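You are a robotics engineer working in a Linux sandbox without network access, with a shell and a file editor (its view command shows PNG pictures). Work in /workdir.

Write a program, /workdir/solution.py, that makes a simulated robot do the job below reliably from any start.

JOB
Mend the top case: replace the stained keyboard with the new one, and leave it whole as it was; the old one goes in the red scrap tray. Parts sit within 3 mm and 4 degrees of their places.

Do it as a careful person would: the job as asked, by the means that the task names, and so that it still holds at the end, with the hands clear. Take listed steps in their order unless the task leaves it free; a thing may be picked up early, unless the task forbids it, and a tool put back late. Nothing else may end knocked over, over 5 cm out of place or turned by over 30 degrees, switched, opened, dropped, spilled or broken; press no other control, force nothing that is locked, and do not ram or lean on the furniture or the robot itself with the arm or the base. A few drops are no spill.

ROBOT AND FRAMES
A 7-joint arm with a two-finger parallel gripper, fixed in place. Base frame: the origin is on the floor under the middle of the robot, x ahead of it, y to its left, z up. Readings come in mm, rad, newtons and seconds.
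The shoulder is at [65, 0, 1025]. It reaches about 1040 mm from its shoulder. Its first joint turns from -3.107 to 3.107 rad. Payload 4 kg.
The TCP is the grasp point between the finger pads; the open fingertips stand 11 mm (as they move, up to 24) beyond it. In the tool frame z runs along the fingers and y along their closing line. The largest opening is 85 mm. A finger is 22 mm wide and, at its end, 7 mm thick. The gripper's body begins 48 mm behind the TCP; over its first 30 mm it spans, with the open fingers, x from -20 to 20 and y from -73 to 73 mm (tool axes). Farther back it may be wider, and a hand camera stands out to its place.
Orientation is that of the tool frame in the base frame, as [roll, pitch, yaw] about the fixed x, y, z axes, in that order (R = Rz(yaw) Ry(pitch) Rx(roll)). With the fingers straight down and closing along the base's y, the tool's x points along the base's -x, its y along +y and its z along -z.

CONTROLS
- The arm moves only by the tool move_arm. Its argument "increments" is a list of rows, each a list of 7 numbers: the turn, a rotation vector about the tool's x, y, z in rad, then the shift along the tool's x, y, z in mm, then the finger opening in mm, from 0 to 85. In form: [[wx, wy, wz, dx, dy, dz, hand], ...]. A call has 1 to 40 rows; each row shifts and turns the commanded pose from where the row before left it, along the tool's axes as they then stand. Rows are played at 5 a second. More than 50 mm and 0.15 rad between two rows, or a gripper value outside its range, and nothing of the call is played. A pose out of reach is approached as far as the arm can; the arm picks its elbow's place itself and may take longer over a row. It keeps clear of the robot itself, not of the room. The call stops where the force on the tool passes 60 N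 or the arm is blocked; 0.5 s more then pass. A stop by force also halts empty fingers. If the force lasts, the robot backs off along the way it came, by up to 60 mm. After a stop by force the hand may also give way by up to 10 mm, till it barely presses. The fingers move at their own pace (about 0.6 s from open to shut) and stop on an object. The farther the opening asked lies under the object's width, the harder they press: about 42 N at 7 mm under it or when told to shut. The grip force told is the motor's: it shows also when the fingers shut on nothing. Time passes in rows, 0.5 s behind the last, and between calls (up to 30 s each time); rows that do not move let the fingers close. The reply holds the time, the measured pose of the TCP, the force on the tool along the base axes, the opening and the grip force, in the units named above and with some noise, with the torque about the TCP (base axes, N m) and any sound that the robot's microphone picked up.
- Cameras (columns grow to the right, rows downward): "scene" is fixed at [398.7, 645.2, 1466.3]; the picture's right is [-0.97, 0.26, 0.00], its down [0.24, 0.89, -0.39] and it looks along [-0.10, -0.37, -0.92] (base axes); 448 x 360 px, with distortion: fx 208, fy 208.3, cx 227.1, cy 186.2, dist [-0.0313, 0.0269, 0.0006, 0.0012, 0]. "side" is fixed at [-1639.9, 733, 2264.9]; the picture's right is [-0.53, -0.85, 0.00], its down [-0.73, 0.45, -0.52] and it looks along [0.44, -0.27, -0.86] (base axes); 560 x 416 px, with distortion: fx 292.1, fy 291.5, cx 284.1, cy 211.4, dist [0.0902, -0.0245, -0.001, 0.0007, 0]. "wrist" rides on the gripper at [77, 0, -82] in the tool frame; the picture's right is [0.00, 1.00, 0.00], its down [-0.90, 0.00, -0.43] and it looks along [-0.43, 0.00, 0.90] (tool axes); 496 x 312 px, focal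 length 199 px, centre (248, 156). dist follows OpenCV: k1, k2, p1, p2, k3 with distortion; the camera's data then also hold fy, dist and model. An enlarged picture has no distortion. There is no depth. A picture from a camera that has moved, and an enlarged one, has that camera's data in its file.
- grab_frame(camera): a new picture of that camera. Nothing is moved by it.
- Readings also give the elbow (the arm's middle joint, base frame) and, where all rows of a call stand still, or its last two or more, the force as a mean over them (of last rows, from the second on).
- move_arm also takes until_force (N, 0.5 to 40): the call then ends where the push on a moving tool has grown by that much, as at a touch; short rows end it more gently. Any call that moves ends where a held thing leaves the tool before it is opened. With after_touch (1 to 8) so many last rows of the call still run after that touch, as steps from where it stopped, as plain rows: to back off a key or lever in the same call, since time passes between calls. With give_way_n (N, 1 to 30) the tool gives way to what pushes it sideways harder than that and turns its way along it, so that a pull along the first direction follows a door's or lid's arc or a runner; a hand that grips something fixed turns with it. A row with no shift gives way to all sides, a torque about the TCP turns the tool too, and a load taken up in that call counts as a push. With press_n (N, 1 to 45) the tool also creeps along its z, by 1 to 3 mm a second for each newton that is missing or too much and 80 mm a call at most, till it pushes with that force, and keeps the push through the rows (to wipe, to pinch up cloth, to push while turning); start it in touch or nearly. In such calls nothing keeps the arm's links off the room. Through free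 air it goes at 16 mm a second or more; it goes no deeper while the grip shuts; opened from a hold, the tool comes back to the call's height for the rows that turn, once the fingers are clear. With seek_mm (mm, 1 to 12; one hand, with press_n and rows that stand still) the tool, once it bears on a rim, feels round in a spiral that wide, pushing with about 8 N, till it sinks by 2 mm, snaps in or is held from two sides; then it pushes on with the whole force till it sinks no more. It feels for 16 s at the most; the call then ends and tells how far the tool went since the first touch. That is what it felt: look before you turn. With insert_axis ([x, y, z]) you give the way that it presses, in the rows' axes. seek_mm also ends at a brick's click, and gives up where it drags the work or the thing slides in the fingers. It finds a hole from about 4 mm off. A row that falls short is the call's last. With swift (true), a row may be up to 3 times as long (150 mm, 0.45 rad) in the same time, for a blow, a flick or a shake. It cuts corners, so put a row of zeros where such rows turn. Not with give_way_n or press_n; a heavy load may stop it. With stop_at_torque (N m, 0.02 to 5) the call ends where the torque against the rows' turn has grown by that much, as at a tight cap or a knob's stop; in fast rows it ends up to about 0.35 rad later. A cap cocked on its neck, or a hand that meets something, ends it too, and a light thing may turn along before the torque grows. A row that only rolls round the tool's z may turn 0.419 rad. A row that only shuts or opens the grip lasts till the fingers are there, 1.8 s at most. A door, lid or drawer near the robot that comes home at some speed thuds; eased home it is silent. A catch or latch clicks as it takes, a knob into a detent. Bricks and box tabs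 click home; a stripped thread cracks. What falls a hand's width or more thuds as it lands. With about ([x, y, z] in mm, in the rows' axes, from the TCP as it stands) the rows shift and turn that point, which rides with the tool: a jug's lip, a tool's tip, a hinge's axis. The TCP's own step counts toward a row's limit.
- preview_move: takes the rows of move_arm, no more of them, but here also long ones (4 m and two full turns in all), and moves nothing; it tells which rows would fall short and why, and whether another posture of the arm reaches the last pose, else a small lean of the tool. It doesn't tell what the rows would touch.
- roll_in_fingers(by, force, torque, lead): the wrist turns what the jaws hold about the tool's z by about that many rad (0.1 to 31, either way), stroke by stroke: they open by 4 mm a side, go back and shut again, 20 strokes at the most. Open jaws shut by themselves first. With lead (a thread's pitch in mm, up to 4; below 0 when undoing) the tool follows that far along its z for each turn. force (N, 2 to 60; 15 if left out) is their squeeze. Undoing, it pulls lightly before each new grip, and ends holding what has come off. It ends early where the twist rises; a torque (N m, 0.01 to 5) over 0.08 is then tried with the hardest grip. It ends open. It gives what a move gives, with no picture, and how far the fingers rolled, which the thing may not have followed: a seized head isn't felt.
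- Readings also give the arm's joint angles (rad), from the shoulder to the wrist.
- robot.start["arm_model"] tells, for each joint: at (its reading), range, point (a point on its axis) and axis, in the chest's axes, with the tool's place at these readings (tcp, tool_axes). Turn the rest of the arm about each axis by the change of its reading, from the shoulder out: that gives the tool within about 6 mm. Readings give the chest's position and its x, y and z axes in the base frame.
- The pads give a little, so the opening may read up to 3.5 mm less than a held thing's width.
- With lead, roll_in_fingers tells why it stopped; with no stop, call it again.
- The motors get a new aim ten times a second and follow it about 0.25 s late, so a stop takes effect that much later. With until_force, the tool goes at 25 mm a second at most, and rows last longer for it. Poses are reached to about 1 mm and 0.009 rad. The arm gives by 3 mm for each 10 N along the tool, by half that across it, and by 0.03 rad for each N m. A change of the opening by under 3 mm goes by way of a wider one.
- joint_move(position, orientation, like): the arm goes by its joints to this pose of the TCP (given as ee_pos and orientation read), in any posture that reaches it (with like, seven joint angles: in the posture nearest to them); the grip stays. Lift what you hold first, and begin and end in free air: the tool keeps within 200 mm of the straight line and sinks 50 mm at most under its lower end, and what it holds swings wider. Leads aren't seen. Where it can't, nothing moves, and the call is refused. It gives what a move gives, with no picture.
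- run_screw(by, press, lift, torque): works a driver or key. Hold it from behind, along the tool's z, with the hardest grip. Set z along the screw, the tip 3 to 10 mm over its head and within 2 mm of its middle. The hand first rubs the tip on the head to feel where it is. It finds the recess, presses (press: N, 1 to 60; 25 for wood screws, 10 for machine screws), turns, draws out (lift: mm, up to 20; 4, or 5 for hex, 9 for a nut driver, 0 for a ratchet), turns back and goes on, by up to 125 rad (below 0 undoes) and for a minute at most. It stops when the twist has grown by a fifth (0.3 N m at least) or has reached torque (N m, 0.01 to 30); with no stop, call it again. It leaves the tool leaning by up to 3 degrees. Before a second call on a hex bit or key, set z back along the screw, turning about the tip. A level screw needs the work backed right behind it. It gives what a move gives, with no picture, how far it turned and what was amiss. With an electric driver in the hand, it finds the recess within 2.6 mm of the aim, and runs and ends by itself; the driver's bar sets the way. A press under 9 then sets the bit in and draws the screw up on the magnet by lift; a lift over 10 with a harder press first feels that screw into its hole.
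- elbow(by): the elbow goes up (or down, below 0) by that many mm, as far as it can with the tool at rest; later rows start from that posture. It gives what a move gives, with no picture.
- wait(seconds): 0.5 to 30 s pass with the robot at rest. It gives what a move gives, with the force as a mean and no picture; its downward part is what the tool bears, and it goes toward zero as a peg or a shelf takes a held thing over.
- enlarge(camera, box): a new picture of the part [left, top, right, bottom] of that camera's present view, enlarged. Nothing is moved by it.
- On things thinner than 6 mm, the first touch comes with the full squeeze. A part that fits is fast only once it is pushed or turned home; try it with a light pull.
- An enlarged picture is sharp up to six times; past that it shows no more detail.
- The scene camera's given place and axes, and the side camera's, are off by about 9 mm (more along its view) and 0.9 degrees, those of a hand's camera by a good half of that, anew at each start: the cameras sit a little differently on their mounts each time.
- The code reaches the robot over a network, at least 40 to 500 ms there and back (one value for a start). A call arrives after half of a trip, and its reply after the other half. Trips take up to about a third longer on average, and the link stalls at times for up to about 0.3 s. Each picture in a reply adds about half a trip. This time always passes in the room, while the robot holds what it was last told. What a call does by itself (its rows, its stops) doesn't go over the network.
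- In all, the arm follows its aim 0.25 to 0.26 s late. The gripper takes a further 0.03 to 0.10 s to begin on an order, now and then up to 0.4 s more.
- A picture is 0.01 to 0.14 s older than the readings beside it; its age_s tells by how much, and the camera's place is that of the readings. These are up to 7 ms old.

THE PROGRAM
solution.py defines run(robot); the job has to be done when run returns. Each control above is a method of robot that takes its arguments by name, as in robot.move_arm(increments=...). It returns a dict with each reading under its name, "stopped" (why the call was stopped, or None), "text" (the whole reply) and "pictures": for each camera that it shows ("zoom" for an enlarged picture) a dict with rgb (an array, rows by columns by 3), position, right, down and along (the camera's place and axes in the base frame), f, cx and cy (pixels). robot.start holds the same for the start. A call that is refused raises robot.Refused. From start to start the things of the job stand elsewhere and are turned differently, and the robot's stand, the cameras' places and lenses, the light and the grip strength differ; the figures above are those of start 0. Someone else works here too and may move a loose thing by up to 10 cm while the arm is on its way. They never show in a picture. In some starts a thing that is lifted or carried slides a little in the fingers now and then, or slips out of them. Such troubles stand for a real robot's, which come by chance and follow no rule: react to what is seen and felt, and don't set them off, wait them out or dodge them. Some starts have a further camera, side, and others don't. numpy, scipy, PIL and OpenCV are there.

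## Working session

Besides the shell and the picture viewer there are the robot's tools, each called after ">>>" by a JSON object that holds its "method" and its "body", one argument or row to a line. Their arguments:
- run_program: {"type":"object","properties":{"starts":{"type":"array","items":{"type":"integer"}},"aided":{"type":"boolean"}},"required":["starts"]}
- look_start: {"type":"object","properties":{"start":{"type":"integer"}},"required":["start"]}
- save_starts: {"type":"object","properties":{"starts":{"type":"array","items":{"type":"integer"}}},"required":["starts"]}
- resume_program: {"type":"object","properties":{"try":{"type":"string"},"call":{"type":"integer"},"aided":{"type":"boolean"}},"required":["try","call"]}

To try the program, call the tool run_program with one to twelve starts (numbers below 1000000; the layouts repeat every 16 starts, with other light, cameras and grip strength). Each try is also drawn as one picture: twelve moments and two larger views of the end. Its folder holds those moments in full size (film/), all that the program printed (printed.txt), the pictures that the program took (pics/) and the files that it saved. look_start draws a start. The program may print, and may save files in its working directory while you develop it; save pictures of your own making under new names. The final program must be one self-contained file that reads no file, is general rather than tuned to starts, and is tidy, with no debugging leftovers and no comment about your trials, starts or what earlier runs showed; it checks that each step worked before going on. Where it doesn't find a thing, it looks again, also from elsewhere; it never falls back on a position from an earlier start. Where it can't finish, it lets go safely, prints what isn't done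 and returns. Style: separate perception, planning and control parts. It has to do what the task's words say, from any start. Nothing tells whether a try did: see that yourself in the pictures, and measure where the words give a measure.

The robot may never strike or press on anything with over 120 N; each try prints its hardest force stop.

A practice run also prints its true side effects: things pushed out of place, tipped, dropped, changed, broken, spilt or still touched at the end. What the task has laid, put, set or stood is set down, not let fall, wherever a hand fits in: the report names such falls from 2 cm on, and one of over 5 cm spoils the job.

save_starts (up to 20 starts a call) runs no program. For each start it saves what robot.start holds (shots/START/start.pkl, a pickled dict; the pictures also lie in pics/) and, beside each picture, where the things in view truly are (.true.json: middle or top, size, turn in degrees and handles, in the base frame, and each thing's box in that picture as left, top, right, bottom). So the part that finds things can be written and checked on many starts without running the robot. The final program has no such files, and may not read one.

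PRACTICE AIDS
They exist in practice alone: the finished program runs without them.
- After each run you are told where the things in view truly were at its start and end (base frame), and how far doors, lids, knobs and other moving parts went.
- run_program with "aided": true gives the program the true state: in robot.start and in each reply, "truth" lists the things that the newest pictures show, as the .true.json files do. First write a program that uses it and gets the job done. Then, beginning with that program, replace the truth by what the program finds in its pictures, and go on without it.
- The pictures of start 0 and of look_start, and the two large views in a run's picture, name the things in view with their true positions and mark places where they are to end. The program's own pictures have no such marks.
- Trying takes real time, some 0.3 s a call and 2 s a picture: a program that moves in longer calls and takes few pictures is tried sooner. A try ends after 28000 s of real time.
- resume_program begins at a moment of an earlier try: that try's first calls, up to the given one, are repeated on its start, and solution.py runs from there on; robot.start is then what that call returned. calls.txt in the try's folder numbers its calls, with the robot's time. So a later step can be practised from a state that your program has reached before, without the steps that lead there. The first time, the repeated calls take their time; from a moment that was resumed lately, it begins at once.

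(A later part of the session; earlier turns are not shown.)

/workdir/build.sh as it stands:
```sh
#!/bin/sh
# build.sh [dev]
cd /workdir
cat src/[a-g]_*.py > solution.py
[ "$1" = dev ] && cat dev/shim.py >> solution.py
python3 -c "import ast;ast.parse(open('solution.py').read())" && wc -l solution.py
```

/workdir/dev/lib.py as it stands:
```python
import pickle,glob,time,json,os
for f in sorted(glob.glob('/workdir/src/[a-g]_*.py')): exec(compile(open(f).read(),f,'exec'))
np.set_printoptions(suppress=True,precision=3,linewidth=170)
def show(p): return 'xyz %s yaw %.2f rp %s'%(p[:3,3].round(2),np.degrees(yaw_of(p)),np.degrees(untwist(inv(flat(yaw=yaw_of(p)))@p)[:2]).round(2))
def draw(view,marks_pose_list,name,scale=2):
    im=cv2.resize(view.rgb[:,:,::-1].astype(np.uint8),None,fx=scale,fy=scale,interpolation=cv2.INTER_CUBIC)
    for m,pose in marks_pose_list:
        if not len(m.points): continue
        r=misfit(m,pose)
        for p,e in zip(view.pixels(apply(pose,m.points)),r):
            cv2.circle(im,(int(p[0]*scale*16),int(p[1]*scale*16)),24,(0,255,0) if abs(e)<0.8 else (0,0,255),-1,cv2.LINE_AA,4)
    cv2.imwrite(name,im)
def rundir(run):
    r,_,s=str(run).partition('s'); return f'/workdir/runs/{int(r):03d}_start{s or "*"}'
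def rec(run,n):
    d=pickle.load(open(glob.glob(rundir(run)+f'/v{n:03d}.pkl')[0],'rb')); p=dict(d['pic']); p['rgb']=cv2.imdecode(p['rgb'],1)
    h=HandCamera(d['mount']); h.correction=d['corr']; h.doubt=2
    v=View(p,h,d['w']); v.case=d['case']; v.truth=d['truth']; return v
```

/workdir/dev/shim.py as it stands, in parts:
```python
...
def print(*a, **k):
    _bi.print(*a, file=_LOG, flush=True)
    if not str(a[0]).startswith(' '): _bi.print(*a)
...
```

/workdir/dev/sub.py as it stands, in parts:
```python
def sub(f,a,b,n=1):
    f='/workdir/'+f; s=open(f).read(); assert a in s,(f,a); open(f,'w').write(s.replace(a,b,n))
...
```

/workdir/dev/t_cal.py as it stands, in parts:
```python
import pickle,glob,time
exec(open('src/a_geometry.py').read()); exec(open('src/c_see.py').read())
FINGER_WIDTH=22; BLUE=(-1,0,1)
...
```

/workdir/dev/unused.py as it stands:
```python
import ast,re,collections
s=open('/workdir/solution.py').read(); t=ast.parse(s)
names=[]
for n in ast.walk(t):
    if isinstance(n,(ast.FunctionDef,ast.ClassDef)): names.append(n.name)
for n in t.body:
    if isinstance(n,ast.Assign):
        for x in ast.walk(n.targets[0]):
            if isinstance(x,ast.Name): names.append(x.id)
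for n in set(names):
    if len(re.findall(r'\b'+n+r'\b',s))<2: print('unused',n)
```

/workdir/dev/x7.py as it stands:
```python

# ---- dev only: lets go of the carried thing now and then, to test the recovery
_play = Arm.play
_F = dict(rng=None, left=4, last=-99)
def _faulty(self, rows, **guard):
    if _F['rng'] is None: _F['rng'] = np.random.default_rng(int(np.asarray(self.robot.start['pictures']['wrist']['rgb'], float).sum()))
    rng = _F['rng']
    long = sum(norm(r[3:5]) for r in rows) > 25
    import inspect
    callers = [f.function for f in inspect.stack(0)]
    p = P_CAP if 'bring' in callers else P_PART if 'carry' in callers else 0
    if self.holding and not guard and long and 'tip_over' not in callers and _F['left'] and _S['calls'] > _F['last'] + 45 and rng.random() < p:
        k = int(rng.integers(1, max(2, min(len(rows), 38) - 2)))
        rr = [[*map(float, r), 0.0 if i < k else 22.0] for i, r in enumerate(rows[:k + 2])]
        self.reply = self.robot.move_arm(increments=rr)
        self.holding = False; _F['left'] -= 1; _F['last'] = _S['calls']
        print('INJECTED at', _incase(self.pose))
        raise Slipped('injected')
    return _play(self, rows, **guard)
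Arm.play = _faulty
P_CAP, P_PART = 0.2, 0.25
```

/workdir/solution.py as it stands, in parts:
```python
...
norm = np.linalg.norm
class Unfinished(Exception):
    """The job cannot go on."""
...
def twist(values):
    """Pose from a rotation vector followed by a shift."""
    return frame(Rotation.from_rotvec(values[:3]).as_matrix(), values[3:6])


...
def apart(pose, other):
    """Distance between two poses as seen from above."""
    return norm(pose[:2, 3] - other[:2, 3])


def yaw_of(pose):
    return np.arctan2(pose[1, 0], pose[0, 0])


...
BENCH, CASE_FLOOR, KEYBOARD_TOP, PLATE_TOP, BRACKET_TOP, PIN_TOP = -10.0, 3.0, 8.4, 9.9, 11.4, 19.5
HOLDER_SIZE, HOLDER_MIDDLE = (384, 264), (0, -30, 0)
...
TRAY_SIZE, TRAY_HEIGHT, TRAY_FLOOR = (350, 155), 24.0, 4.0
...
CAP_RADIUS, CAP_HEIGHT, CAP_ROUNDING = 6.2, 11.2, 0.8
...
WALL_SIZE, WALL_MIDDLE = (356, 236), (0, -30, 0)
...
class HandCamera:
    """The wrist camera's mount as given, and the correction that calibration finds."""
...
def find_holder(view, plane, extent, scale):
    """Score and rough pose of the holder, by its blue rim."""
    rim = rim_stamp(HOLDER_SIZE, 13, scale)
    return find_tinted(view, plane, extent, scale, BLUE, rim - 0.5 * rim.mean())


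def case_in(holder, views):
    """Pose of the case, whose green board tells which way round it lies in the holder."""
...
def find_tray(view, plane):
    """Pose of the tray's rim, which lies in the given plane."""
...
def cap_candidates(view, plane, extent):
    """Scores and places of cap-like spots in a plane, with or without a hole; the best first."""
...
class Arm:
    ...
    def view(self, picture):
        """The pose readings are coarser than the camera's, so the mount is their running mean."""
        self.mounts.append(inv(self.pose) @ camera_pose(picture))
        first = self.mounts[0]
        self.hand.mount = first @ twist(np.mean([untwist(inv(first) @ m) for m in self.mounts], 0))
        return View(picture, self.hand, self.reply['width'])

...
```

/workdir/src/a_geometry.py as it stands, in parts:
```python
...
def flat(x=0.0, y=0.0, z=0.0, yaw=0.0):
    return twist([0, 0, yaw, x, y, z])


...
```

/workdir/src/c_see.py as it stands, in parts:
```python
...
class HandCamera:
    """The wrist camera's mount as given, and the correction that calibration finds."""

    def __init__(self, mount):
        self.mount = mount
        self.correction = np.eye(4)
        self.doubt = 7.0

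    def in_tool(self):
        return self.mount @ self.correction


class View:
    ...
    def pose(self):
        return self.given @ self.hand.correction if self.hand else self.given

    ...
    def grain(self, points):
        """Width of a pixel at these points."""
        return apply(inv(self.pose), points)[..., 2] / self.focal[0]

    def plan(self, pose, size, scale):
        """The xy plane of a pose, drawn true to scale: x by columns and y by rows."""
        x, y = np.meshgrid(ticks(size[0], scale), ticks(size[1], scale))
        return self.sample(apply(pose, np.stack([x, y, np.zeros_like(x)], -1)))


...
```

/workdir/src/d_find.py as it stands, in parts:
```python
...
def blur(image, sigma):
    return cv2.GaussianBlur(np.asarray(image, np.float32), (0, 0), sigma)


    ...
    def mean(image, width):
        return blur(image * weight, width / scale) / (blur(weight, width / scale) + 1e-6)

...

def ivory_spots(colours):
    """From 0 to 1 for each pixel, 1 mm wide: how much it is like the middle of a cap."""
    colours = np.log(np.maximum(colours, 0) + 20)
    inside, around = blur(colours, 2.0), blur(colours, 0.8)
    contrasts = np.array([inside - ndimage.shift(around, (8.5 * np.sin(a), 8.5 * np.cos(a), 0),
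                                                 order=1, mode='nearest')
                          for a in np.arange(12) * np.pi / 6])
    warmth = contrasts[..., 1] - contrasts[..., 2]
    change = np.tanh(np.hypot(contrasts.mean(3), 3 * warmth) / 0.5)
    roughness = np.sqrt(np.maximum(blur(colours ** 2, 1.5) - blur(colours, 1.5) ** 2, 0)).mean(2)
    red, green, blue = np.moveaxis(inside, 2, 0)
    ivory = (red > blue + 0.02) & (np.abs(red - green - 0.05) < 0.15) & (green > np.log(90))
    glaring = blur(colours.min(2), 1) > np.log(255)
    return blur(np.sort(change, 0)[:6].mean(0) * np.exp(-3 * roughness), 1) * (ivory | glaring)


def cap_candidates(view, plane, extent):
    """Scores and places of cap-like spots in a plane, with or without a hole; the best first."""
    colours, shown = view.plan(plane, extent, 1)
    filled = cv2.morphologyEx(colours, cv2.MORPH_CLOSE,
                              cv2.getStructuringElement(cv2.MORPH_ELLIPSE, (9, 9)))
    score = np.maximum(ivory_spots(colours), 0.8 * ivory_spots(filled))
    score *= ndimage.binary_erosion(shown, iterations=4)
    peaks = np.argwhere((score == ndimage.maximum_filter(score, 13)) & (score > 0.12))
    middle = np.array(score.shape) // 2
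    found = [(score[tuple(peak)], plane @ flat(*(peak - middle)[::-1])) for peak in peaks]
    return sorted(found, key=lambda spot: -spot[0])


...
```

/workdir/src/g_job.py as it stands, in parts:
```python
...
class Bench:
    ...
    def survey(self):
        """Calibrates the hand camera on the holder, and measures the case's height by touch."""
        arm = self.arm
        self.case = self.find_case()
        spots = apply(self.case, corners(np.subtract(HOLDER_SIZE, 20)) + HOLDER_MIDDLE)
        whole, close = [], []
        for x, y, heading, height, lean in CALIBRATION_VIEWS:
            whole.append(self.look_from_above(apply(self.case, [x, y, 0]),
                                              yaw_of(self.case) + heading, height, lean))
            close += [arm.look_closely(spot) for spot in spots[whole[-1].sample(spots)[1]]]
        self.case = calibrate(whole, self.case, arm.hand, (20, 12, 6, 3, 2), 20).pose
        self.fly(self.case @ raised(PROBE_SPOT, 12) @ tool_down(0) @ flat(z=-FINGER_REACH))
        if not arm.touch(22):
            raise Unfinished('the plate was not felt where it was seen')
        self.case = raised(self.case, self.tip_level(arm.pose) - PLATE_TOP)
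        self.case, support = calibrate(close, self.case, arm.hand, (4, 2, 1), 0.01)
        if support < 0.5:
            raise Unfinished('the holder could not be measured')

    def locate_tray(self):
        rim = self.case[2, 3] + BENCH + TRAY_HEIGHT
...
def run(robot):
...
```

```bash
cd /workdir && cat > dev/t_col.py <<'E'
# cap colour against the case's grey, for the runs with saved pictures
exec(open('/workdir/dev/lib.py').read())
def load(d,name):
    j=json.load(open(f'{d}/pics/{name}.json')); j['rgb']=cv2.imread(f'{d}/pics/{name}.png')[:,:,::-1]; return j
rows=[]
for d in sorted(glob.glob('/workdir/runs/01[5-9]_start*')+glob.glob('/workdir/runs/0[2-9]*_start*')):
    r=os.path.basename(d); run=f'{int(r[:3])}s{r.split("start")[1]}'
    fs=sorted(glob.glob(d+'/v*.pkl'))
    if not fs: continue
    greys=[];caps=[]
    for f in fs:
        n=int(os.path.basename(f)[1:4])
        try: v=rec(run,n)
        except Exception: continue
        if v.focal[0]>600 or v.case is None: continue
        if n<22:
            c,s=v.plan(v.case@flat(0,-30,6),(330,210),4)
            if s.sum()>200:
                c=c[s]; c=c[c.max(1)<245]
                l=np.log(np.maximum(c,0)+20); greys.append(np.median(l-l[:,1:2],0))
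        elif v.truth:
            for t in v.truth:
                if t['name']=='retaining cap' and 'centre' in t and t['tilt']<5:
                    p=np.array(t['centre'],float)+[0,0,5.6]
                    c,s=v.plan(flat(*p),(4,4),1)
                    if s.all() and v.grain(p)<1.5 and v.opening<5: caps.append(np.median(c.reshape(-1,3),0))
    if not greys or not caps: continue
    g=np.median(greys,0); caps=np.array(caps); l=np.log(caps+20); ch=l-l[:,1:2]
    ok=(caps.max(1)<245)&(caps[:,1]>60)
    if ok.sum()<3: continue
    rb=ch[ok,0]-ch[ok,2]; rg=ch[ok,0]
    q=lambda a: np.percentile(a,[5,50,95]).round(2)
    print(run.ljust(8),'grey r-b %.2f r-g %.2f (sd %.2f)'%(g[0]-g[2],g[0],np.std(np.array(greys)[:,0]-np.array(greys)[:,2])),'n',ok.sum(),len(ok),'cap r-b',q(rb),'rel',q(rb-(g[0]-g[2])),'r-g rel',q(rg-g[0]))
E
python3 dev/t_col.py
```

```text
15s0     grey r-b -0.00 r-g -0.00 (sd 0.02) n 19 36 cap r-b [0.1  0.13 0.16] rel [0.11 0.14 0.16] r-g rel [0.02 0.03 0.04]
15s1     grey r-b -0.03 r-g -0.01 (sd 0.01) n 22 22 cap r-b [0.08 0.12 0.14] rel [0.11 0.14 0.17] r-g rel [0.02 0.03 0.04]
15s2     grey r-b -0.03 r-g -0.02 (sd 0.02) n 16 28 cap r-b [0.07 0.12 0.14] rel [0.11 0.15 0.17] r-g rel [0.03 0.04 0.04]
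15s3     grey r-b -0.00 r-g -0.01 (sd 0.01) n 22 26 cap r-b [0.1  0.13 0.16] rel [0.1  0.14 0.17] r-g rel [0.02 0.03 0.04]
15s4     grey r-b 0.09 r-g 0.03 (sd 0.01) n 23 37 cap r-b [0.22 0.24 0.25] rel [0.14 0.15 0.16] r-g rel [0.03 0.04 0.04]
15s5     grey r-b 0.09 r-g 0.03 (sd 0.01) n 11 20 cap r-b [0.17 0.24 0.25] rel [0.09 0.15 0.16] r-g rel [0.01 0.03 0.04]
16s2     grey r-b -0.03 r-g -0.02 (sd 0.01) n 12 28 cap r-b [0.08 0.13 0.15] rel [0.11 0.16 0.18] r-g rel [0.03 0.04 0.04]
16s3     grey r-b 0.00 r-g -0.01 (sd 0.01) n 40 40 cap r-b [0.1  0.14 0.17] rel [0.1  0.14 0.17] r-g rel [0.02 0.03 0.04]
17s10    grey r-b 0.03 r-g -0.00 (sd 0.01) n 61 61 cap r-b [0.14 0.17 0.23] rel [0.12 0.14 0.2 ] r-g rel [0.03 0.03 0.04]
17s5     grey r-b 0.09 r-g 0.03 (sd 0.01) n 30 49 cap r-b [0.19 0.25 0.27] rel [0.1  0.16 0.18] r-g rel [0.02 0.04 0.04]
17s6     grey r-b 0.04 r-g 0.01 (sd 0.01) n 56 61 cap r-b [0.16 0.19 0.24] rel [0.12 0.15 0.2 ] r-g rel [0.02 0.04 0.04]
17s7     grey r-b 0.12 r-g 0.06 (sd 0.01) n 45 59 cap r-b [0.21 0.27 0.31] rel [0.09 0.15 0.19] r-g rel [0.01 0.03 0.04]
17s8     grey r-b -0.00 r-g -0.00 (sd 0.01) n 48 55 cap r-b [0.12 0.15 0.19] rel [0.12 0.15 0.2 ] r-g rel [0.03 0.04 0.04]
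17s9     grey r-b -0.08 r-g -0.05 (sd 0.01) n 50 50 cap r-b [0.03 0.06 0.1 ] rel [0.11 0.14 0.18] r-g rel [0.03 0.04 0.04]
18s15    grey r-b 0.09 r-g 0.04 (sd 0.02) n 11 16 cap r-b [0.17 0.23 0.26] rel [0.08 0.14 0.17] r-g rel [0.   0.03 0.04]
18s3     grey r-b -0.00 r-g -0.01 (sd 0.01) n 40 41 cap r-b [0.11 0.13 0.16] rel [0.11 0.13 0.16] r-g rel [0.02 0.03 0.04]
19s15    grey r-b 0.09 r-g 0.04 (sd 0.02) n 26 36 cap r-b [0.16 0.22 0.26] rel [0.07 0.13 0.17] r-g rel [-0.    0.02  0.04]
19s3     grey r-b -0.00 r-g -0.01 (sd 0.01) n 12 13 cap r-b [0.11 0.13 0.18] rel [0.11 0.13 0.18] r-g rel [0.02 0.03 0.04]
20s11    grey r-b 0.03 r-g -0.00 (sd 0.02) n 58 58 cap r-b [0.13 0.17 0.22] rel [0.1  0.14 0.19] r-g rel [0.01 0.03 0.04]
20s12    grey r-b 0.06 r-g 0.02 (sd 0.01) n 35 60 cap r-b [0.17 0.22 0.25] rel [0.11 0.16 0.19] r-g rel [0.02 0.04 0.05]
20s13    grey r-b 0.11 r-g 0.04 (sd 0.02) n 41 68 cap r-b [0.09 0.26 0.3 ] rel [-0.02  0.15  0.19] r-g rel [-0.01  0.03  0.04]
20s14    grey r-b 0.08 r-g 0.03 (sd 0.01) n 52 59 cap r-b [0.17 0.23 0.27] rel [0.1  0.15 0.19] r-g rel [0.02 0.03 0.04]
20s15    grey r-b 0.09 r-g 0.04 (sd 0.02) n 59 66 cap r-b [0.15 0.23 0.28] rel [0.05 0.13 0.18] r-g rel [-0.01  0.02  0.04]
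20s21    grey r-b 0.00 r-g -0.02 (sd 0.01) n 39 56 cap r-b [0.11 0.15 0.19] rel [0.11 0.15 0.19] r-g rel [0.03 0.04 0.04]
21s32    grey r-b 0.06 r-g 0.01 (sd 0.02) n 60 65 cap r-b [0.04 0.2  0.25] rel [-0.02  0.14  0.2 ] r-g rel [-0.01  0.03  0.04]
21s33    grey r-b -0.08 r-g -0.06 (sd 0.01) n 56 56 cap r-b [-0.07  0.06  0.09] rel [0.02 0.14 0.18] r-g rel [0.02 0.03 0.04]
21s34    grey r-b 0.01 r-g -0.01 (sd 0.01) n 64 69 cap r-b [0.11 0.15 0.18] rel [0.1  0.14 0.18] r-g rel [0.02 0.03 0.04]
21s35    grey r-b 0.05 r-g -0.00 (sd 0.01) n 63 67 cap r-b [0.15 0.2  0.25] rel [0.1  0.15 0.2 ] r-g rel [0.02 0.03 0.04]
21s36    grey r-b 0.03 r-g -0.01 (sd 0.01) n 75 77 cap r-b [0.14 0.18 0.23] rel [0.11 0.14 0.2 ] r-g rel [0.02 0.03 0.04]
21s47    grey r-b -0.04 r-g -0.03 (sd 0.02) n 39 61 cap r-b [0.04 0.11 0.14] rel [0.09 0.15 0.18] r-g rel [0.03 0.04 0.04]
22s54    grey r-b 0.06 r-g 0.02 (sd 0.01) n 68 75 cap r-b [0.16 0.2  0.25] rel [0.1  0.13 0.19] r-g rel [0.02 0.03 0.04]
22s55    grey r-b 0.07 r-g 0.02 (sd 0.02) n 49 77 cap r-b [0.17 0.22 0.25] rel [0.11 0.15 0.18] r-g rel [0.02 0.03 0.04]
22s56    grey r-b -0.02 r-g -0.01 (sd 0.01) n 50 53 cap r-b [0.1  0.13 0.18] rel [0.11 0.15 0.19] r-g rel [0.03 0.04 0.04]
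22s57    grey r-b -0.02 r-g -0.03 (sd 0.02) n 50 76 cap r-b [0.1  0.14 0.17] rel [0.11 0.16 0.18] r-g rel [0.03 0.04 0.04]
22s58    grey r-b 0.08 r-g 0.00 (sd 0.01) n 40 74 cap r-b [0.08 0.24 0.26] rel [-0.    0.16  0.19] r-g rel [0.01 0.04 0.04]
22s63    grey r-b -0.02 r-g -0.03 (sd 0.01) n 84 84 cap r-b [0.11 0.13 0.17] rel [0.13 0.15 0.19] r-g rel [0.03 0.04 0.04]
23s54    grey r-b 0.06 r-g 0.02 (sd 0.01) n 66 67 cap r-b [0.16 0.21 0.25] rel [0.1  0.14 0.19] r-g rel [0.02 0.03 0.04]
23s55    grey r-b 0.06 r-g 0.02 (sd 0.01) n 39 60 cap r-b [0.17 0.23 0.25] rel [0.11 0.16 0.19] r-g rel [0.02 0.04 0.04]
24s41    grey r-b 0.02 r-g -0.01 (sd 0.01) n 52 66 cap r-b [0.12 0.17 0.2 ] rel [0.1  0.15 0.19] r-g rel [0.03 0.04 0.04]
24s54    grey r-b 0.06 r-g 0.02 (sd 0.01) n 55 58 cap r-b [0.16 0.2  0.25] rel [0.1  0.14 0.19] r-g rel [0.02 0.03 0.04]
27s2003  grey r-b 0.02 r-g -0.01 (sd 0.01) n 14 47 cap r-b [0.18 0.2  0.21] rel [0.16 0.17 0.19] r-g rel [0.04 0.04 0.04]
27s2005  grey r-b 0.02 r-g -0.00 (sd 0.01) n 41 49 cap r-b [0.12 0.18 0.21] rel [0.1  0.16 0.19] r-g rel [0.02 0.03 0.04]
29s2001  grey r-b 0.03 r-g -0.00 (sd 0.01) n 38 49 cap r-b [0.13 0.18 0.22] rel [0.1  0.16 0.2 ] r-g rel [0.02 0.04 0.04]
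29s2003  grey r-b 0.02 r-g -0.01 (sd 0.01) n 16 48 cap r-b [0.18 0.2  0.21] rel [0.16 0.18 0.19] r-g rel [0.04 0.04 0.04]
29s2005  grey r-b 0.02 r-g -0.00 (sd 0.01) n 42 49 cap r-b [0.12 0.18 0.21] rel [0.1  0.15 0.19] r-g rel [0.02 0.04 0.04]
29s2009  grey r-b -0.07 r-g -0.05 (sd 0.01) n 51 51 cap r-b [0.05 0.08 0.12] rel [0.12 0.15 0.19] r-g rel [0.03 0.04 0.04]
29s2010  grey r-b 0.07 r-g 0.01 (sd 0.01) n 38 51 cap r-b [0.14 0.23 0.26] rel [0.07 0.16 0.19] r-g rel [0.01 0.04 0.05]
29s3005  grey r-b -0.00 r-g -0.03 (sd 0.02) n 30 49 cap r-b [0.09 0.16 0.19] rel [0.09 0.16 0.19] r-g rel [0.01 0.04 0.04]
```

```bash
cd /workdir && cp solution.py dev/final_v2.py && cat dev/sub.py && python3 - <<'E'
import sys; sys.path.insert(0,'/workdir/dev')
import re
def rep(f,a,b):
    s=open(f).read(); assert s.count(a)==1,(f,a,s.count(a)); open(f,'w').write(s.replace(a,b))
rep('src/c_see.py','''    """The wrist camera's mount as given, and the correction that calibration finds."""
''','''    """The wrist camera's mount as given, and what calibration finds out about it."""
''')
rep('src/c_see.py','''        self.doubt = 7.0
''','''        self.doubt = 7.0
        self.cast = np.zeros(3)
''')
rep('src/d_find.py','''def ivory_spots(colours):
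    """From 0 to 1 for each pixel, 1 mm wide: how much it is like the middle of a cap."""
    colours = np.log(np.maximum(colours, 0) + 20)
''','''def colour_cast(views, case):
    """How the camera tints the greys of the case, as logarithms of its channels' gains."""
    patches = [view.plan(case @ flat(*WALL_MIDDLE), np.subtract(WALL_SIZE, 26), 4) for view in views]
    greys = np.vstack([colours[shown & (colours.max(2) < 245)] for colours, shown in patches])
    greys = np.log(np.maximum(greys, 0) + 20)
    return np.median(greys - greys[:, 1:2], 0)


def ivory_spots(colours, cast):
    """From 0 to 1 for each pixel, 1 mm wide: how much it is like the middle of a cap."""
    colours = np.log(np.maximum(colours, 0) + 20)
''')
rep('src/d_find.py','''    red, green, blue = np.moveaxis(inside, 2, 0)
    ivory = (red > blue + 0.02) & (np.abs(red - green - 0.05) < 0.15) & (green > np.log(90))
    glaring = blur(colours.min(2), 1) > np.log(255)
    return blur(np.sort(change, 0)[:6].mean(0) * np.exp(-3 * roughness), 1) * (ivory | glaring)
''','''    red, green, blue = np.moveaxis(inside - cast, 2, 0)
    ivory = (red > blue + 0.02) & (np.abs(red - green - 0.04) < 0.12) & (green > np.log(90))
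    glaring = blur(colours.mean(2), 1) > np.log(250)
    roundness = blur(np.sort(change, 0)[:6].mean(0) * np.exp(-3 * roughness), 1)
    return roundness * np.where(ivory | glaring, 1, 0.5)
''')
rep('src/d_find.py','''    score = np.maximum(ivory_spots(colours), 0.8 * ivory_spots(filled))
''','''    cast = view.hand.cast
    score = np.maximum(ivory_spots(colours, cast), 0.8 * ivory_spots(filled, cast))
''')
rep('src/g_job.py','''            raise Unfinished('the holder could not be measured')
''','''            raise Unfinished('the holder could not be measured')
        arm.hand.cast = colour_cast(whole, self.case)
''')
E
cat > dev/t_col2.py <<'E'
# old against new cap candidates: score and rank of the true caps, also with a made-up cast
import sys,importlib.util
exec(open('/workdir/dev/lib.py').read())
sp=importlib.util.spec_from_file_location('old','/workdir/dev/final_v2.py'); O=importlib.util.module_from_spec(sp); sp.loader.exec_module(O)
gain=np.array(eval(sys.argv[1]),np.float32); res={'old':[],'new':[]}; rng=np.random.default_rng(0)
for d in sorted(glob.glob('/workdir/runs/01[5-9]_start*')+glob.glob('/workdir/runs/0[2-9]*_start*')):
    r=os.path.basename(d); run=f'{int(r[:3])}s{r.split("start")[1]}'
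    ns=[int(os.path.basename(f)[1:4]) for f in sorted(glob.glob(d+'/v*.pkl'))]
    vs=[]
    for n in ns:
        try: v=rec(run,n)
        except Exception: continue
        if v.focal[0]<600 and v.case is not None:
            v.rgb=np.minimum(np.where(v.rgb>=254,330,v.rgb)*gain,255); vs.append((n,v))
    early=[v for n,v in vs if n<20]
    if len(early)<3: continue
    cast=colour_cast(early,early[-1].case)
    for n,v in vs:
        if n<22 or not v.truth or v.opening>5: continue
        h=v.pose[2,3]-v.case[2,3]
        if h>265: continue
        caps=[t for t in v.truth if t['name']=='retaining cap' and 'centre' in t]
        loose=[t for t in caps if t['centre'][2]-v.case[2,3]<13 and v.plan(flat(*t['centre']),(24,24),4)[1].all() and v.grain(np.array(t['centre'],float))<1.4]
        if not loose or (rng.random()>0.35 and all(t['tilt']<5 for t in loose)): continue
        v.hand.cast=cast
        t=loose[int(np.argmax([t['tilt']+rng.random() for t in loose]))]
        plane=flat(*t['centre'][:2],v.case[2,3]+CASE_FLOOR+CAP_HEIGHT,yaw_of(v.case)+np.pi/2)
        for k,f in (('old',O.cap_candidates),('new',cap_candidates)):
            c=f(v,plane,(180,260))
            own=max([s for s,p in c if norm(p[:2,3]-t['centre'][:2])<6],default=0)
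            rank=sum(s>own and all(norm(p[:2,3]-u['centre'][:2])>9 for u in caps) for s,p in c) if own else 99
            res[k].append((own,rank,round(t['tilt']/90),run,n))
for k,a in res.items():
    for tilt in (0,1,2):
        b=[x for x in a if x[2]==tilt]
        if b: print(sys.argv[1],k,'tilt',tilt,'n',len(b),'score pct',np.percentile([x[0] for x in b],[0,2,10,50]).round(2),'<0.35:',sum(x[0]<0.35 for x in b),'rank>=4:',sum(x[1]>=4 for x in b))
print([ (round(float(x[0]),2),int(x[1]))+x[2:] for x in res['new'] if x[1]>=4 or x[0]<0.35])
E
(python3 dev/t_col2.py "(1,1,1)" > /tmp/a.txt 2>&1; python3 dev/t_col2.py "(1.1,1,0.88)" >> /tmp/a.txt 2>&1) & python3 dev/t_col2.py "(0.87,1,1.04)" > /tmp/b.txt 2>&1; wait; cat /tmp/a.txt /tmp/b.txt
```

```text
def sub(f,a,b,n=1):
    f='/workdir/'+f; s=open(f).read(); assert a in s,(f,a); open(f,'w').write(s.replace(a,b,n))
def between(f,a,b,new):
    """replace from the start of a up to (not including) b"""
    f='/workdir/'+f; s=open(f).read(); i=s.index(a); j=s.index(b,i+len(a)) if b else len(s); open(f,'w').write(s[:i]+new+s[j:])
(1,1,1) old tilt 0 n 165 score pct [0.26 0.52 0.72 0.8 ] <0.35: 1 rank>=4: 2
(1,1,1) old tilt 1 n 81 score pct [0.43 0.43 0.49 0.72] <0.35: 0 rank>=4: 0
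(1,1,1) old tilt 2 n 13 score pct [0.36 0.38 0.45 0.6 ] <0.35: 0 rank>=4: 1
(1,1,1) new tilt 0 n 165 score pct [0.26 0.52 0.72 0.8 ] <0.35: 1 rank>=4: 2
(1,1,1) new tilt 1 n 81 score pct [0.43 0.43 0.49 0.72] <0.35: 0 rank>=4: 0
(1,1,1) new tilt 2 n 13 score pct [0.36 0.38 0.45 0.6 ] <0.35: 0 rank>=4: 1
[(0.42, 4, 0, '15s2', 33), (0.36, 9, 2, '16s2', 128), (0.26, 24, 0, '22s54', 123)]
(1.1,1,0.88) old tilt 0 n 165 score pct [0.26 0.52 0.72 0.8 ] <0.35: 1 rank>=4: 2
(1.1,1,0.88) old tilt 1 n 81 score pct [0.43 0.44 0.49 0.73] <0.35: 0 rank>=4: 1
(1.1,1,0.88) old tilt 2 n 13 score pct [0.4  0.41 0.45 0.59] <0.35: 0 rank>=4: 1
(1.1,1,0.88) new tilt 0 n 165 score pct [0.26 0.49 0.71 0.8 ] <0.35: 1 rank>=4: 2
(1.1,1,0.88) new tilt 1 n 81 score pct [0.43 0.44 0.49 0.73] <0.35: 0 rank>=4: 2
(1.1,1,0.88) new tilt 2 n 13 score pct [0.4  0.41 0.45 0.59] <0.35: 0 rank>=4: 1
[(0.4, 4, 0, '15s2', 33), (0.4, 6, 2, '16s2', 128), (0.44, 4, 1, '18s3', 158), (0.44, 4, 1, '18s3', 230), (0.26, 25, 0, '22s54', 123)]
(0.87,1,1.04) old tilt 0 n 165 score pct [0.   0.   0.   0.61] <0.35: 73 rank>=4: 70
(0.87,1,1.04) old tilt 1 n 81 score pct [0.  0.  0.  0.2] <0.35: 44 rank>=4: 42
(0.87,1,1.04) old tilt 2 n 13 score pct [0. 0. 0. 0.] <0.35: 10 rank>=4: 10
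(0.87,1,1.04) new tilt 0 n 165 score pct [0.26 0.52 0.71 0.8 ] <0.35: 1 rank>=4: 2
(0.87,1,1.04) new tilt 1 n 81 score pct [0.43 0.43 0.49 0.72] <0.35: 0 rank>=4: 0
(0.87,1,1.04) new tilt 2 n 13 score pct [0.35 0.37 0.45 0.59] <0.35: 1 rank>=4: 1
[(0.42, 4, 0, '15s2', 33), (0.35, 10, 2, '16s2', 128), (0.26, 23, 0, '22s54', 123)]
```

```bash
cd /workdir && ./build.sh && awk 'length>100' solution.py; ls shots | tr '\n' ' '; cat > dev/t_col3.py <<'E'
exec(open('/workdir/dev/lib.py').read())
def load(run,name):
    d=json.load(open(f'/workdir/runs/{run}/pics/{name}.json')); d['rgb']=cv2.imread(f'/workdir/runs/{run}/pics/{name}.png')[:,:,::-1]; return d
h=HandCamera(twist([0,0,0,-5000,0,-5000])); case=flat(525,40,750,-np.pi/2)
class V(View):
    def behind_gripper(s,p): return np.zeros(np.shape(p)[:-1],bool)
h.cast=colour_cast([V(load('030_start4005',n),h) for n in ('006_wrist','012_wrist','016_wrist','020_wrist','026_wrist','030_wrist')],case); print('cast',h.cast)
for n in ('307_wrist','309_wrist','410_wrist'):
    v=V(load('030_start4005',n),h)
    print(n,[(round(float(s),2),p[:2,3].round().tolist()) for s,p in cap_candidates(v,flat(525-82.,40,764.2),(100,400))[:6]])
gains=[(1,1,1),(0.8,1,1.15),(1.2,1,0.8),(0.85,1.1,0.85),(1.12,0.9,1.12),(0.55,0.55,0.55),(1.5,1.5,1.5),(1.2,1.45,1.6)]
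out={g:[] for g in gains}; tr={g:[] for g in gains}
for run in ['15s0','15s4','17s7','17s9','20s13','21s47','22s58','29s2003','29s2009']:
    vs=[]
    for f in sorted(glob.glob(rundir(run)+'/v*.pkl')):
        try: v=rec(run,int(os.path.basename(f)[1:4]))
        except Exception: continue
        if v.focal[0]<600: vs.append(v)
    case=vs[-1].case; first=vs[0]; mid=case@flat(*HOLDER_MIDDLE)
    tv=[]
    for v in vs:
        for t in v.truth or []:
            if t['name']=='red scrap tray' and v.opening<5:
                p=np.array(t.get('centre',t.get('top')),float)
                if norm(v.pose[:2,3]-p[:2])<110 and v.pose[2,3]-case[2,3]>270: tv.append((v,p))
    tv=tv[:1]+tv[-1:]
    for g in gains:
        keep=first.rgb; first.rgb=np.minimum(keep*np.float32(g),255)
        s,p=find_holder(first,flat(30,-20,0)@mid,(700,700),3); c=case_in(p,[first]); first.rgb=keep
        out[g].append((s,apart(c,case)))
        for v,p in tv:
            keep=v.rgb; v.rgb=np.minimum(keep*np.float32(g),255)
            f=find_tray(v,flat(p[0]+20,p[1]-20,case[2,3]+BENCH+TRAY_HEIGHT)); v.rgb=keep
            tr[g].append((f.support,norm(f.pose[:2,3]-p[:2])) if f else (0,999))
for g in gains:
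    a,b=np.array(out[g]),np.array(tr[g]); print(g,'holder min score %.2f max err %.1f | tray n %d min support %.2f max err %.1f'%(a[:,0].min(),a[:,1].max(),len(b),b[:,0].min(),b[:,1].max()))
E
python3 dev/t_col3.py
```

```text
1592 solution.py
    patches = [view.plan(case @ flat(*WALL_MIDDLE), np.subtract(WALL_SIZE, 26), 4) for view in views]
0 1 10 11 12 13 14 15 2 3 4 5 6 7 8 9 cast [-0.13   0.     0.005]
307_wrist [(0.83, [438.0, -57.0]), (0.81, [439.0, -93.0]), (0.8, [437.0, 188.0]), (0.77, [420.0, 68.0]), (0.72, [438.0, 153.0]), (0.46, [438.0, 79.0])]
309_wrist [(0.85, [439.0, -98.0]), (0.81, [437.0, -62.0]), (0.74, [421.0, 58.0]), (0.43, [437.0, 67.0]), (0.4, [437.0, 50.0]), (0.37, [480.0, -139.0])]
410_wrist [(0.84, [438.0, -102.0]), (0.78, [436.0, -66.0]), (0.76, [419.0, 53.0]), (0.43, [436.0, 63.0]), (0.4, [436.0, 45.0]), (0.37, [476.0, -143.0])]
(1, 1, 1) holder min score 0.47 max err 12.0 | tray n 18 min support 1.00 max err 1.5
(0.8, 1, 1.15) holder min score 0.53 max err 9.7 | tray n 18 min support 1.00 max err 1.6
(1.2, 1, 0.8) holder min score 0.30 max err 12.0 | tray n 18 min support 1.00 max err 1.5
(0.85, 1.1, 0.85) holder min score 0.46 max err 12.0 | tray n 18 min support 1.00 max err 1.6
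(1.12, 0.9, 1.12) holder min score 0.47 max err 12.0 | tray n 18 min support 0.98 max err 1.5
(0.55, 0.55, 0.55) holder min score 0.45 max err 12.0 | tray n 18 min support 1.00 max err 1.5
(1.5, 1.5, 1.5) holder min score 0.47 max err 9.7 | tray n 18 min support 1.00 max err 1.5
(1.2, 1.45, 1.6) holder min score 0.55 max err 9.7 | tray n 18 min support 1.00 max err 1.6
```

```bash
cd /workdir && python3 - <<'E'
import sys; sys.path.insert(0,'dev')
from sub import *
sub('src/d_find.py','''    patches = [view.plan(case @ flat(*WALL_MIDDLE), np.subtract(WALL_SIZE, 26), 4) for view in views]
''','''    inside = case @ flat(*WALL_MIDDLE), np.subtract(WALL_SIZE, 26)
    patches = [view.plan(*inside, 4) for view in views]
''')
E
./build.sh && awk 'length>100' solution.py; python3 dev/unused.py; ./build.sh dev; cat dev/x7.py >> solution.py
```

```text
1593 solution.py
1682 solution.py
```

>>> {"method": "run_program", "body": {
  "starts": [4005,4003,33,4002],
  "aided": true
}}

```text
start 4005: the program ran to its end; ended at 1024 s after 617 calls; force stops 0; side effects: none; picture: runs/031_start4005/film.png
truly, at the start (base frame, mm): new keyboard middle [534.0, 359.0, 751.0], turned 180.0 degrees; backing plate middle [525.0, 40.0, 764.0], turned -90.0 degrees; steel bracket middle [525.0, 193.0, 765.0], turned -90.0 degrees; retaining cap middle [481.0, 204.0, 767.0], turned -90.0 degrees; retaining cap middle [569.0, 204.0, 767.0], turned -90.0 degrees; retaining cap middle [481.0, -124.0, 766.0], turned -90.0 degrees; retaining cap middle [569.0, -124.0, 766.0], turned -90.0 degrees; stained keyboard middle [525.0, 40.0, 764.0], turned -90.0 degrees; red scrap tray top [465.0, -303.0, 744.0], turned -85.0 degrees; leaflet middle [793.0, -58.0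, 873.0], turned -80.0 degrees
truly, at the end (base frame, mm): new keyboard middle [526.0, 40.0, 764.0], turned -90.0 degrees; backing plate middle [526.0, 41.0, 764.0], turned -90.0 degrees; steel bracket middle [524.0, 192.0, 765.0], turned -90.0 degrees; retaining cap middle [481.0, 204.0, 767.0], turned -89.0 degrees; retaining cap middle [569.0, 204.0, 767.0], turned -90.0 degrees; retaining cap middle [481.0, -124.0, 766.0], turned -91.0 degrees; retaining cap middle [569.0, -124.0, 766.0], turned -90.0 degrees; stained keyboard middle [465.0, -304.0, 755.0], turned -175.0 degrees; red scrap tray top [465.0, -303.0, 744.0], turned -85.0 degrees; leaflet middle [810.0, -54.0, 873.0], turned -84.0 degrees; red scrap tray middle [465.0, -303.0, 752.0], turned -85.0 degrees
truly, parts that move: brown mailer right inner wall turns from 90 (shut) to 0 (open) degrees: 0 at the start, 0 to 0 on the way, 0 at the end; brown mailer right back ear turns from 90 (shut) to 0 (open) degrees: 0 at the start, 0 to 0 on the way, 0 at the end; brown mailer right outer wall turns from 90 (shut) to 0 (open) degrees: 0 at the start, 0 to 0 on the way, 0 at the end; brown mailer right lid wing turns from 90 (shut) to 0 (open) degrees: 0 at the start, 0 to 0 on the way, 0 at the end; brown mailer right front ear turns from 90 (shut) to 0 (open) degrees: -0 at the start, -0 to -0 on the way, -0 at the end
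INJECTED at [-113.98  -78.61   54.72] y89.97 rp[-179.91    0.  ]
The near left cap has slipped out of the fingers.
INJECTED at [-135.11  -64.14   53.62] y67.68 rp[179.97   0.  ]
The near left cap has slipped out of the fingers.
INJECTED at [-119.88  -10.62   58.22] y98.91 rp[-179.68    0.  ]
The bracket has slipped out of the fingers.
INJECTED at [  -2.71 -197.35   57.32] y-179.85 rp[179.91   0.  ]
The plate has slipped out of the fingers.
The keyboard is replaced.
END clock 1024.4 calls 617 views 189 cpu 174 max q [1.68 1.1  1.32 2.53 1.02 1.33 2.08] min elbow 1209.9 min q2 q6 [0.2  0.04]

start 4003: the program ran to its end; ended at 1013 s after 665 calls; force stops 0; side effects: none; picture: runs/031_start4003/film.png
truly, at the start (base frame, mm): new keyboard middle [581.0, 305.0, 751.0], turned -9.0 degrees; backing plate middle [525.0, -10.0, 764.0], turned -90.0 degrees; steel bracket middle [525.0, 143.0, 765.0], turned -90.0 degrees; retaining cap middle [481.0, 154.0, 767.0], turned -90.0 degrees; retaining cap middle [569.0, 154.0, 767.0], turned -90.0 degrees; retaining cap middle [481.0, -174.0, 766.0], turned -90.0 degrees; retaining cap middle [569.0, -174.0, 766.0], turned -90.0 degrees; stained keyboard middle [525.0, -10.0, 764.0], turned -90.0 degrees; red scrap tray top [457.0, -316.0, 744.0], turned -94.0 degrees; red scrap tray middle [457.0, -316.0, 752.0], turned -94.0 degrees
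truly, at the end (base frame, mm): new keyboard middle [524.0, -11.0, 764.0], turned -90.0 degrees; backing plate middle [526.0, -10.0, 764.0], turned -90.0 degrees; steel bracket middle [526.0, 143.0, 765.0], turned -90.0 degrees; retaining cap middle [481.0, 154.0, 767.0], turned -90.0 degrees; retaining cap middle [533.0, 151.0, 767.0], turned -91.0 degrees; retaining cap middle [443.0, -118.0, 758.0], turned -90.0 degrees; retaining cap middle [444.0, -156.0, 758.0], turned -90.0 degrees; stained keyboard middle [459.0, -315.0, 755.0], turned 176.0 degrees; red scrap tray top [457.0, -316.0, 744.0], turned -94.0 degrees; leaflet middle [793.0, -56.0, 873.0], turned -101.0 degrees; address label middle [555.0, 510.0, 815.0], turned -90.0 degrees; label feeder middle [581.0, 510.0, 777.0], turned -90.0 degrees
truly, parts that move: brown mailer right inner wall turns from 90 (shut) to 0 (open) degrees: 0 at the start, 0 to 0 on the way, 0 at the end; brown mailer right wall top turns from 90 (shut) to 0 (open) degrees: 0 at the start, 0 to 0 on the way, 0 at the end; brown mailer right outer wall turns from 90 (shut) to 0 (open) degrees: 0 at the start, 0 to 0 on the way, 0 at the end; brown mailer right back ear turns from 90 (shut) to 0 (open) degrees: 0 at the start, 0 to 0 on the way, 0 at the end
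INJECTED at [-136.85   -4.64   58.02] y93.09 rp[-179.79    0.  ]
The bracket has slipped out of the fingers.
INJECTED at [ -0.55 -67.45  61.82] y-179.82 rp[179.91   0.  ]
The stained keyboard has slipped out of the fingers.
INJECTED at [-56.55 -59.25  60.42] y27.09 rp[-179.79    0.  ]
The new keyboard has slipped out of the fingers.
INJECTED at [-162.85   39.46   50.32] y89.65 rp[179.79   0.  ]
The far left cap has slipped out of the fingers.
Stopped, because the far left cap could not be stood on its spot. Not done: refit the caps, check the result.
END clock 1013.3 calls 665 views 196 cpu 120 max q [0.97 0.95 1.31 2.48 0.74 1.31 1.77] min elbow 1267.8 min q2 q6 [0.19 0.16]

start 33: the program ran to its end; ended at 629 s after 431 calls; force stops 0; side effects: none; picture: runs/031_start33/film.png
truly, at the start (base frame, mm): new keyboard middle [637.0, 397.0, 751.0], turned 173.0 degrees; backing plate middle [525.0, 90.0, 764.0], turned -90.0 degrees; steel bracket middle [525.0, 243.0, 765.0], turned -90.0 degrees; retaining cap middle [481.0, 254.0, 767.0], turned -90.0 degrees; retaining cap middle [569.0, 254.0, 767.0], turned -90.0 degrees; retaining cap middle [481.0, -74.0, 766.0], turned -90.0 degrees; retaining cap middle [569.0, -74.0, 766.0], turned -90.0 degrees; stained keyboard middle [525.0, 90.0, 764.0], turned -90.0 degrees; red scrap tray top [465.0, -233.0, 744.0], turned -92.0 degrees; address label middle [555.0, 610.0, 815.0], turned -90.0 degrees
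truly, at the end (base frame, mm): new keyboard middle [525.0, 89.0, 764.0], turned -90.0 degrees; backing plate middle [526.0, 90.0, 764.0], turned -90.0 degrees; steel bracket middle [526.0, 243.0, 765.0], turned -90.0 degrees; retaining cap middle [481.0, 254.0, 767.0], turned -91.0 degrees; retaining cap middle [569.0, 254.0, 767.0], turned -90.0 degrees; retaining cap middle [481.0, -74.0, 766.0], turned -90.0 degrees; retaining cap middle [569.0, -74.0, 766.0], turned -91.0 degrees; stained keyboard middle [464.0, -232.0, 755.0], turned 178.0 degrees; red scrap tray top [465.0, -233.0, 744.0], turned -92.0 degrees; leaflet middle [768.0, 44.0, 873.0], turned -88.0 degrees; red scrap tray middle [465.0, -233.0, 752.0], turned -92.0 degrees
truly, parts that move: brown mailer right inner wall turns from 90 (shut) to 0 (open) degrees: 0 at the start, 0 to 0 on the way, 0 at the end; brown mailer right lid wing turns from 90 (shut) to 0 (open) degrees: 0 at the start, 0 to 0 on the way, 0 at the end; brown mailer right back ear turns from 90 (shut) to 0 (open) degrees: 0 at the start, 0 to 0 on the way, 0 at the end; brown mailer right outer wall turns from 90 (shut) to 0 (open) degrees: 0 at the start, 0 to 0 on the way, 0 at the end; brown mailer right front ear turns from 90 (shut) to 0 (open) degrees: -0 at the start, -0 to -0 on the way, -0 at the end
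INJECTED at [108.07 -81.74  52.32] y90.09 rp[-179.85   -0.  ]
The near right cap has slipped out of the fingers.
INJECTED at [ -1.43 -22.11  62.82] y-179.50 rp[179.39  -0.  ]
The new keyboard has slipped out of the fingers.
The keyboard is replaced.
END clock 629.2 calls 431 views 101 cpu 27 max q [1.16 1.31 1.36 2.46 0.72 1.52 1.71] min elbow 1130.8 min q2 q6 [0.21 0.15]

start 4002: the program ran to its end; ended at 1762 s after 1008 calls; force stops 0; side effects: none; picture: runs/031_start4002/film.png
truly, at the start (base frame, mm): new keyboard middle [193.0, 685.0, 751.0], turned -113.0 degrees; backing plate middle [449.0, 506.0, 764.0], turned -45.0 degrees; steel bracket middle [341.0, 614.0, 765.0], turned -45.0 degrees; retaining cap middle [302.0, 590.0, 767.0], turned -45.0 degrees; retaining cap middle [364.0, 653.0, 767.0], turned -45.0 degrees; retaining cap middle [534.0, 359.0, 766.0], turned -45.0 degrees; retaining cap middle [596.0, 421.0, 766.0], turned -45.0 degrees; stained keyboard middle [449.0, 506.0, 764.0], turned -45.0 degrees; red scrap tray top [624.0, 251.0, 744.0], turned -55.0 degrees; red scrap tray middle [624.0, 251.0, 752.0], turned -55.0 degrees
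truly, at the end (base frame, mm): new keyboard middle [449.0, 506.0, 764.0], turned -45.0 degrees; backing plate middle [449.0, 506.0, 764.0], turned -45.0 degrees; steel bracket middle [341.0, 614.0, 765.0], turned -45.0 degrees; retaining cap middle [302.0, 590.0, 767.0], turned 22.0 degrees; retaining cap middle [364.0, 653.0, 767.0], turned -45.0 degrees; retaining cap middle [596.0, 421.0, 766.0], turned 23.0 degrees; retaining cap middle [534.0, 359.0, 766.0], turned -15.0 degrees; stained keyboard middle [624.0, 251.0, 755.0], turned -146.0 degrees; red scrap tray top [624.0, 251.0, 744.0], turned -55.0 degrees; leaflet middle [663.0, 699.0, 873.0], turned -49.0 degrees; red scrap tray middle [624.0, 251.0, 752.0], turned -55.0 degrees
truly, parts that move: brown mailer right inner wall turns from 90 (shut) to 0 (open) degrees: 0 at the start, 0 to 0 on the way, 0 at the end; brown mailer right outer wall turns from 90 (shut) to 0 (open) degrees: 0 at the start, 0 to 0 on the way, 0 at the end; brown mailer right back ear turns from 90 (shut) to 0 (open) degrees: 0 at the start, 0 to 0 on the way, 0 at the end; brown mailer right front ear turns from 90 (shut) to 0 (open) degrees: -0 at the start, -0 to -0 on the way, -0 at the end; brown mailer right lid wing turns from 90 (shut) to 0 (open) degrees: 0 at the start, 0 to 0 on the way, 0 at the end
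INJECTED at [-112.28  -79.22   52.4 ] y90.06 rp[179.91  -0.  ]
The near left cap has slipped out of the fingers.
INJECTED at [ -0.08 -67.67  62.1 ] y179.96 rp[-179.96    0.  ]
The stained keyboard has slipped out of the fingers.
INJECTED at [-10.94 -87.21  52.3 ] y90.00 rp[-179.91   -0.  ]
The near right cap has slipped out of the fingers.
SHORT #718 [1.115, 1.398, 0.187, 0.037, -0.183, 1.7, 0.419] ['out of reach, approached as far as the arm can: row 8 (row 8: joint 4 at its end (1 is at the shoulder); short by 7.0 mm and 0.122 rad)']
SHORT #719 [1.117, 1.396, 0.239, 0.037, -0.236, 1.696, 0.297] ['out of reach, approached as far as the arm can: row 4 (row 4: joint 4 at its end (1 is at the shoulder); short by 5.0 mm and 0.087 rad)']
SHORT #720 [1.122, 1.398, 0.291, 0.033, -0.284, 1.691, 0.162] ['out of reach, approached as far as the arm can: row 4 (row 4: joint 4 at its end (1 is at the shoulder); short by 6.0 mm and 0.087 rad)']
SHORT #722 [1.121, 1.4, 0.286, 0.033, -0.286, 1.688, 0.216] ['out of reach, approached as far as the arm can: row 2 (row 2: joint 4 at its end (1 is at the shoulder); short by 4.0 mm and 0.035 rad)']
SHORT #723 [1.122, 1.4, 0.302, 0.033, -0.298, 1.684, 0.262] ['out of reach, approached as far as the arm can: row 2 (row 2: joint 4 at its end (1 is at the shoulder); short by 4.0 mm and 0.035 rad)']
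SHORT #724 [1.124, 1.403, 0.342, 0.024, -0.34, 1.686, 0.314] ['out of reach, approached as far as the arm can: row 2 (row 2: joint 4 at its end (1 is at the shoulder); short by 4.0 mm and 0.035 rad)']
INJECTED at [-220.15  -52.16   63.1 ] y111.89 rp[-179.91    0.  ]
The new keyboard has slipped out of the fingers.
The bracket has slipped out of the fingers.
The keyboard is replaced.
END clock 1761.4 calls 1008 views 318 cpu 253 max q [1.89 1.4  1.2  2.23 1.09 1.7  2.29] min elbow 1093.3 min q2 q6 [0.23 0.3 ]
```

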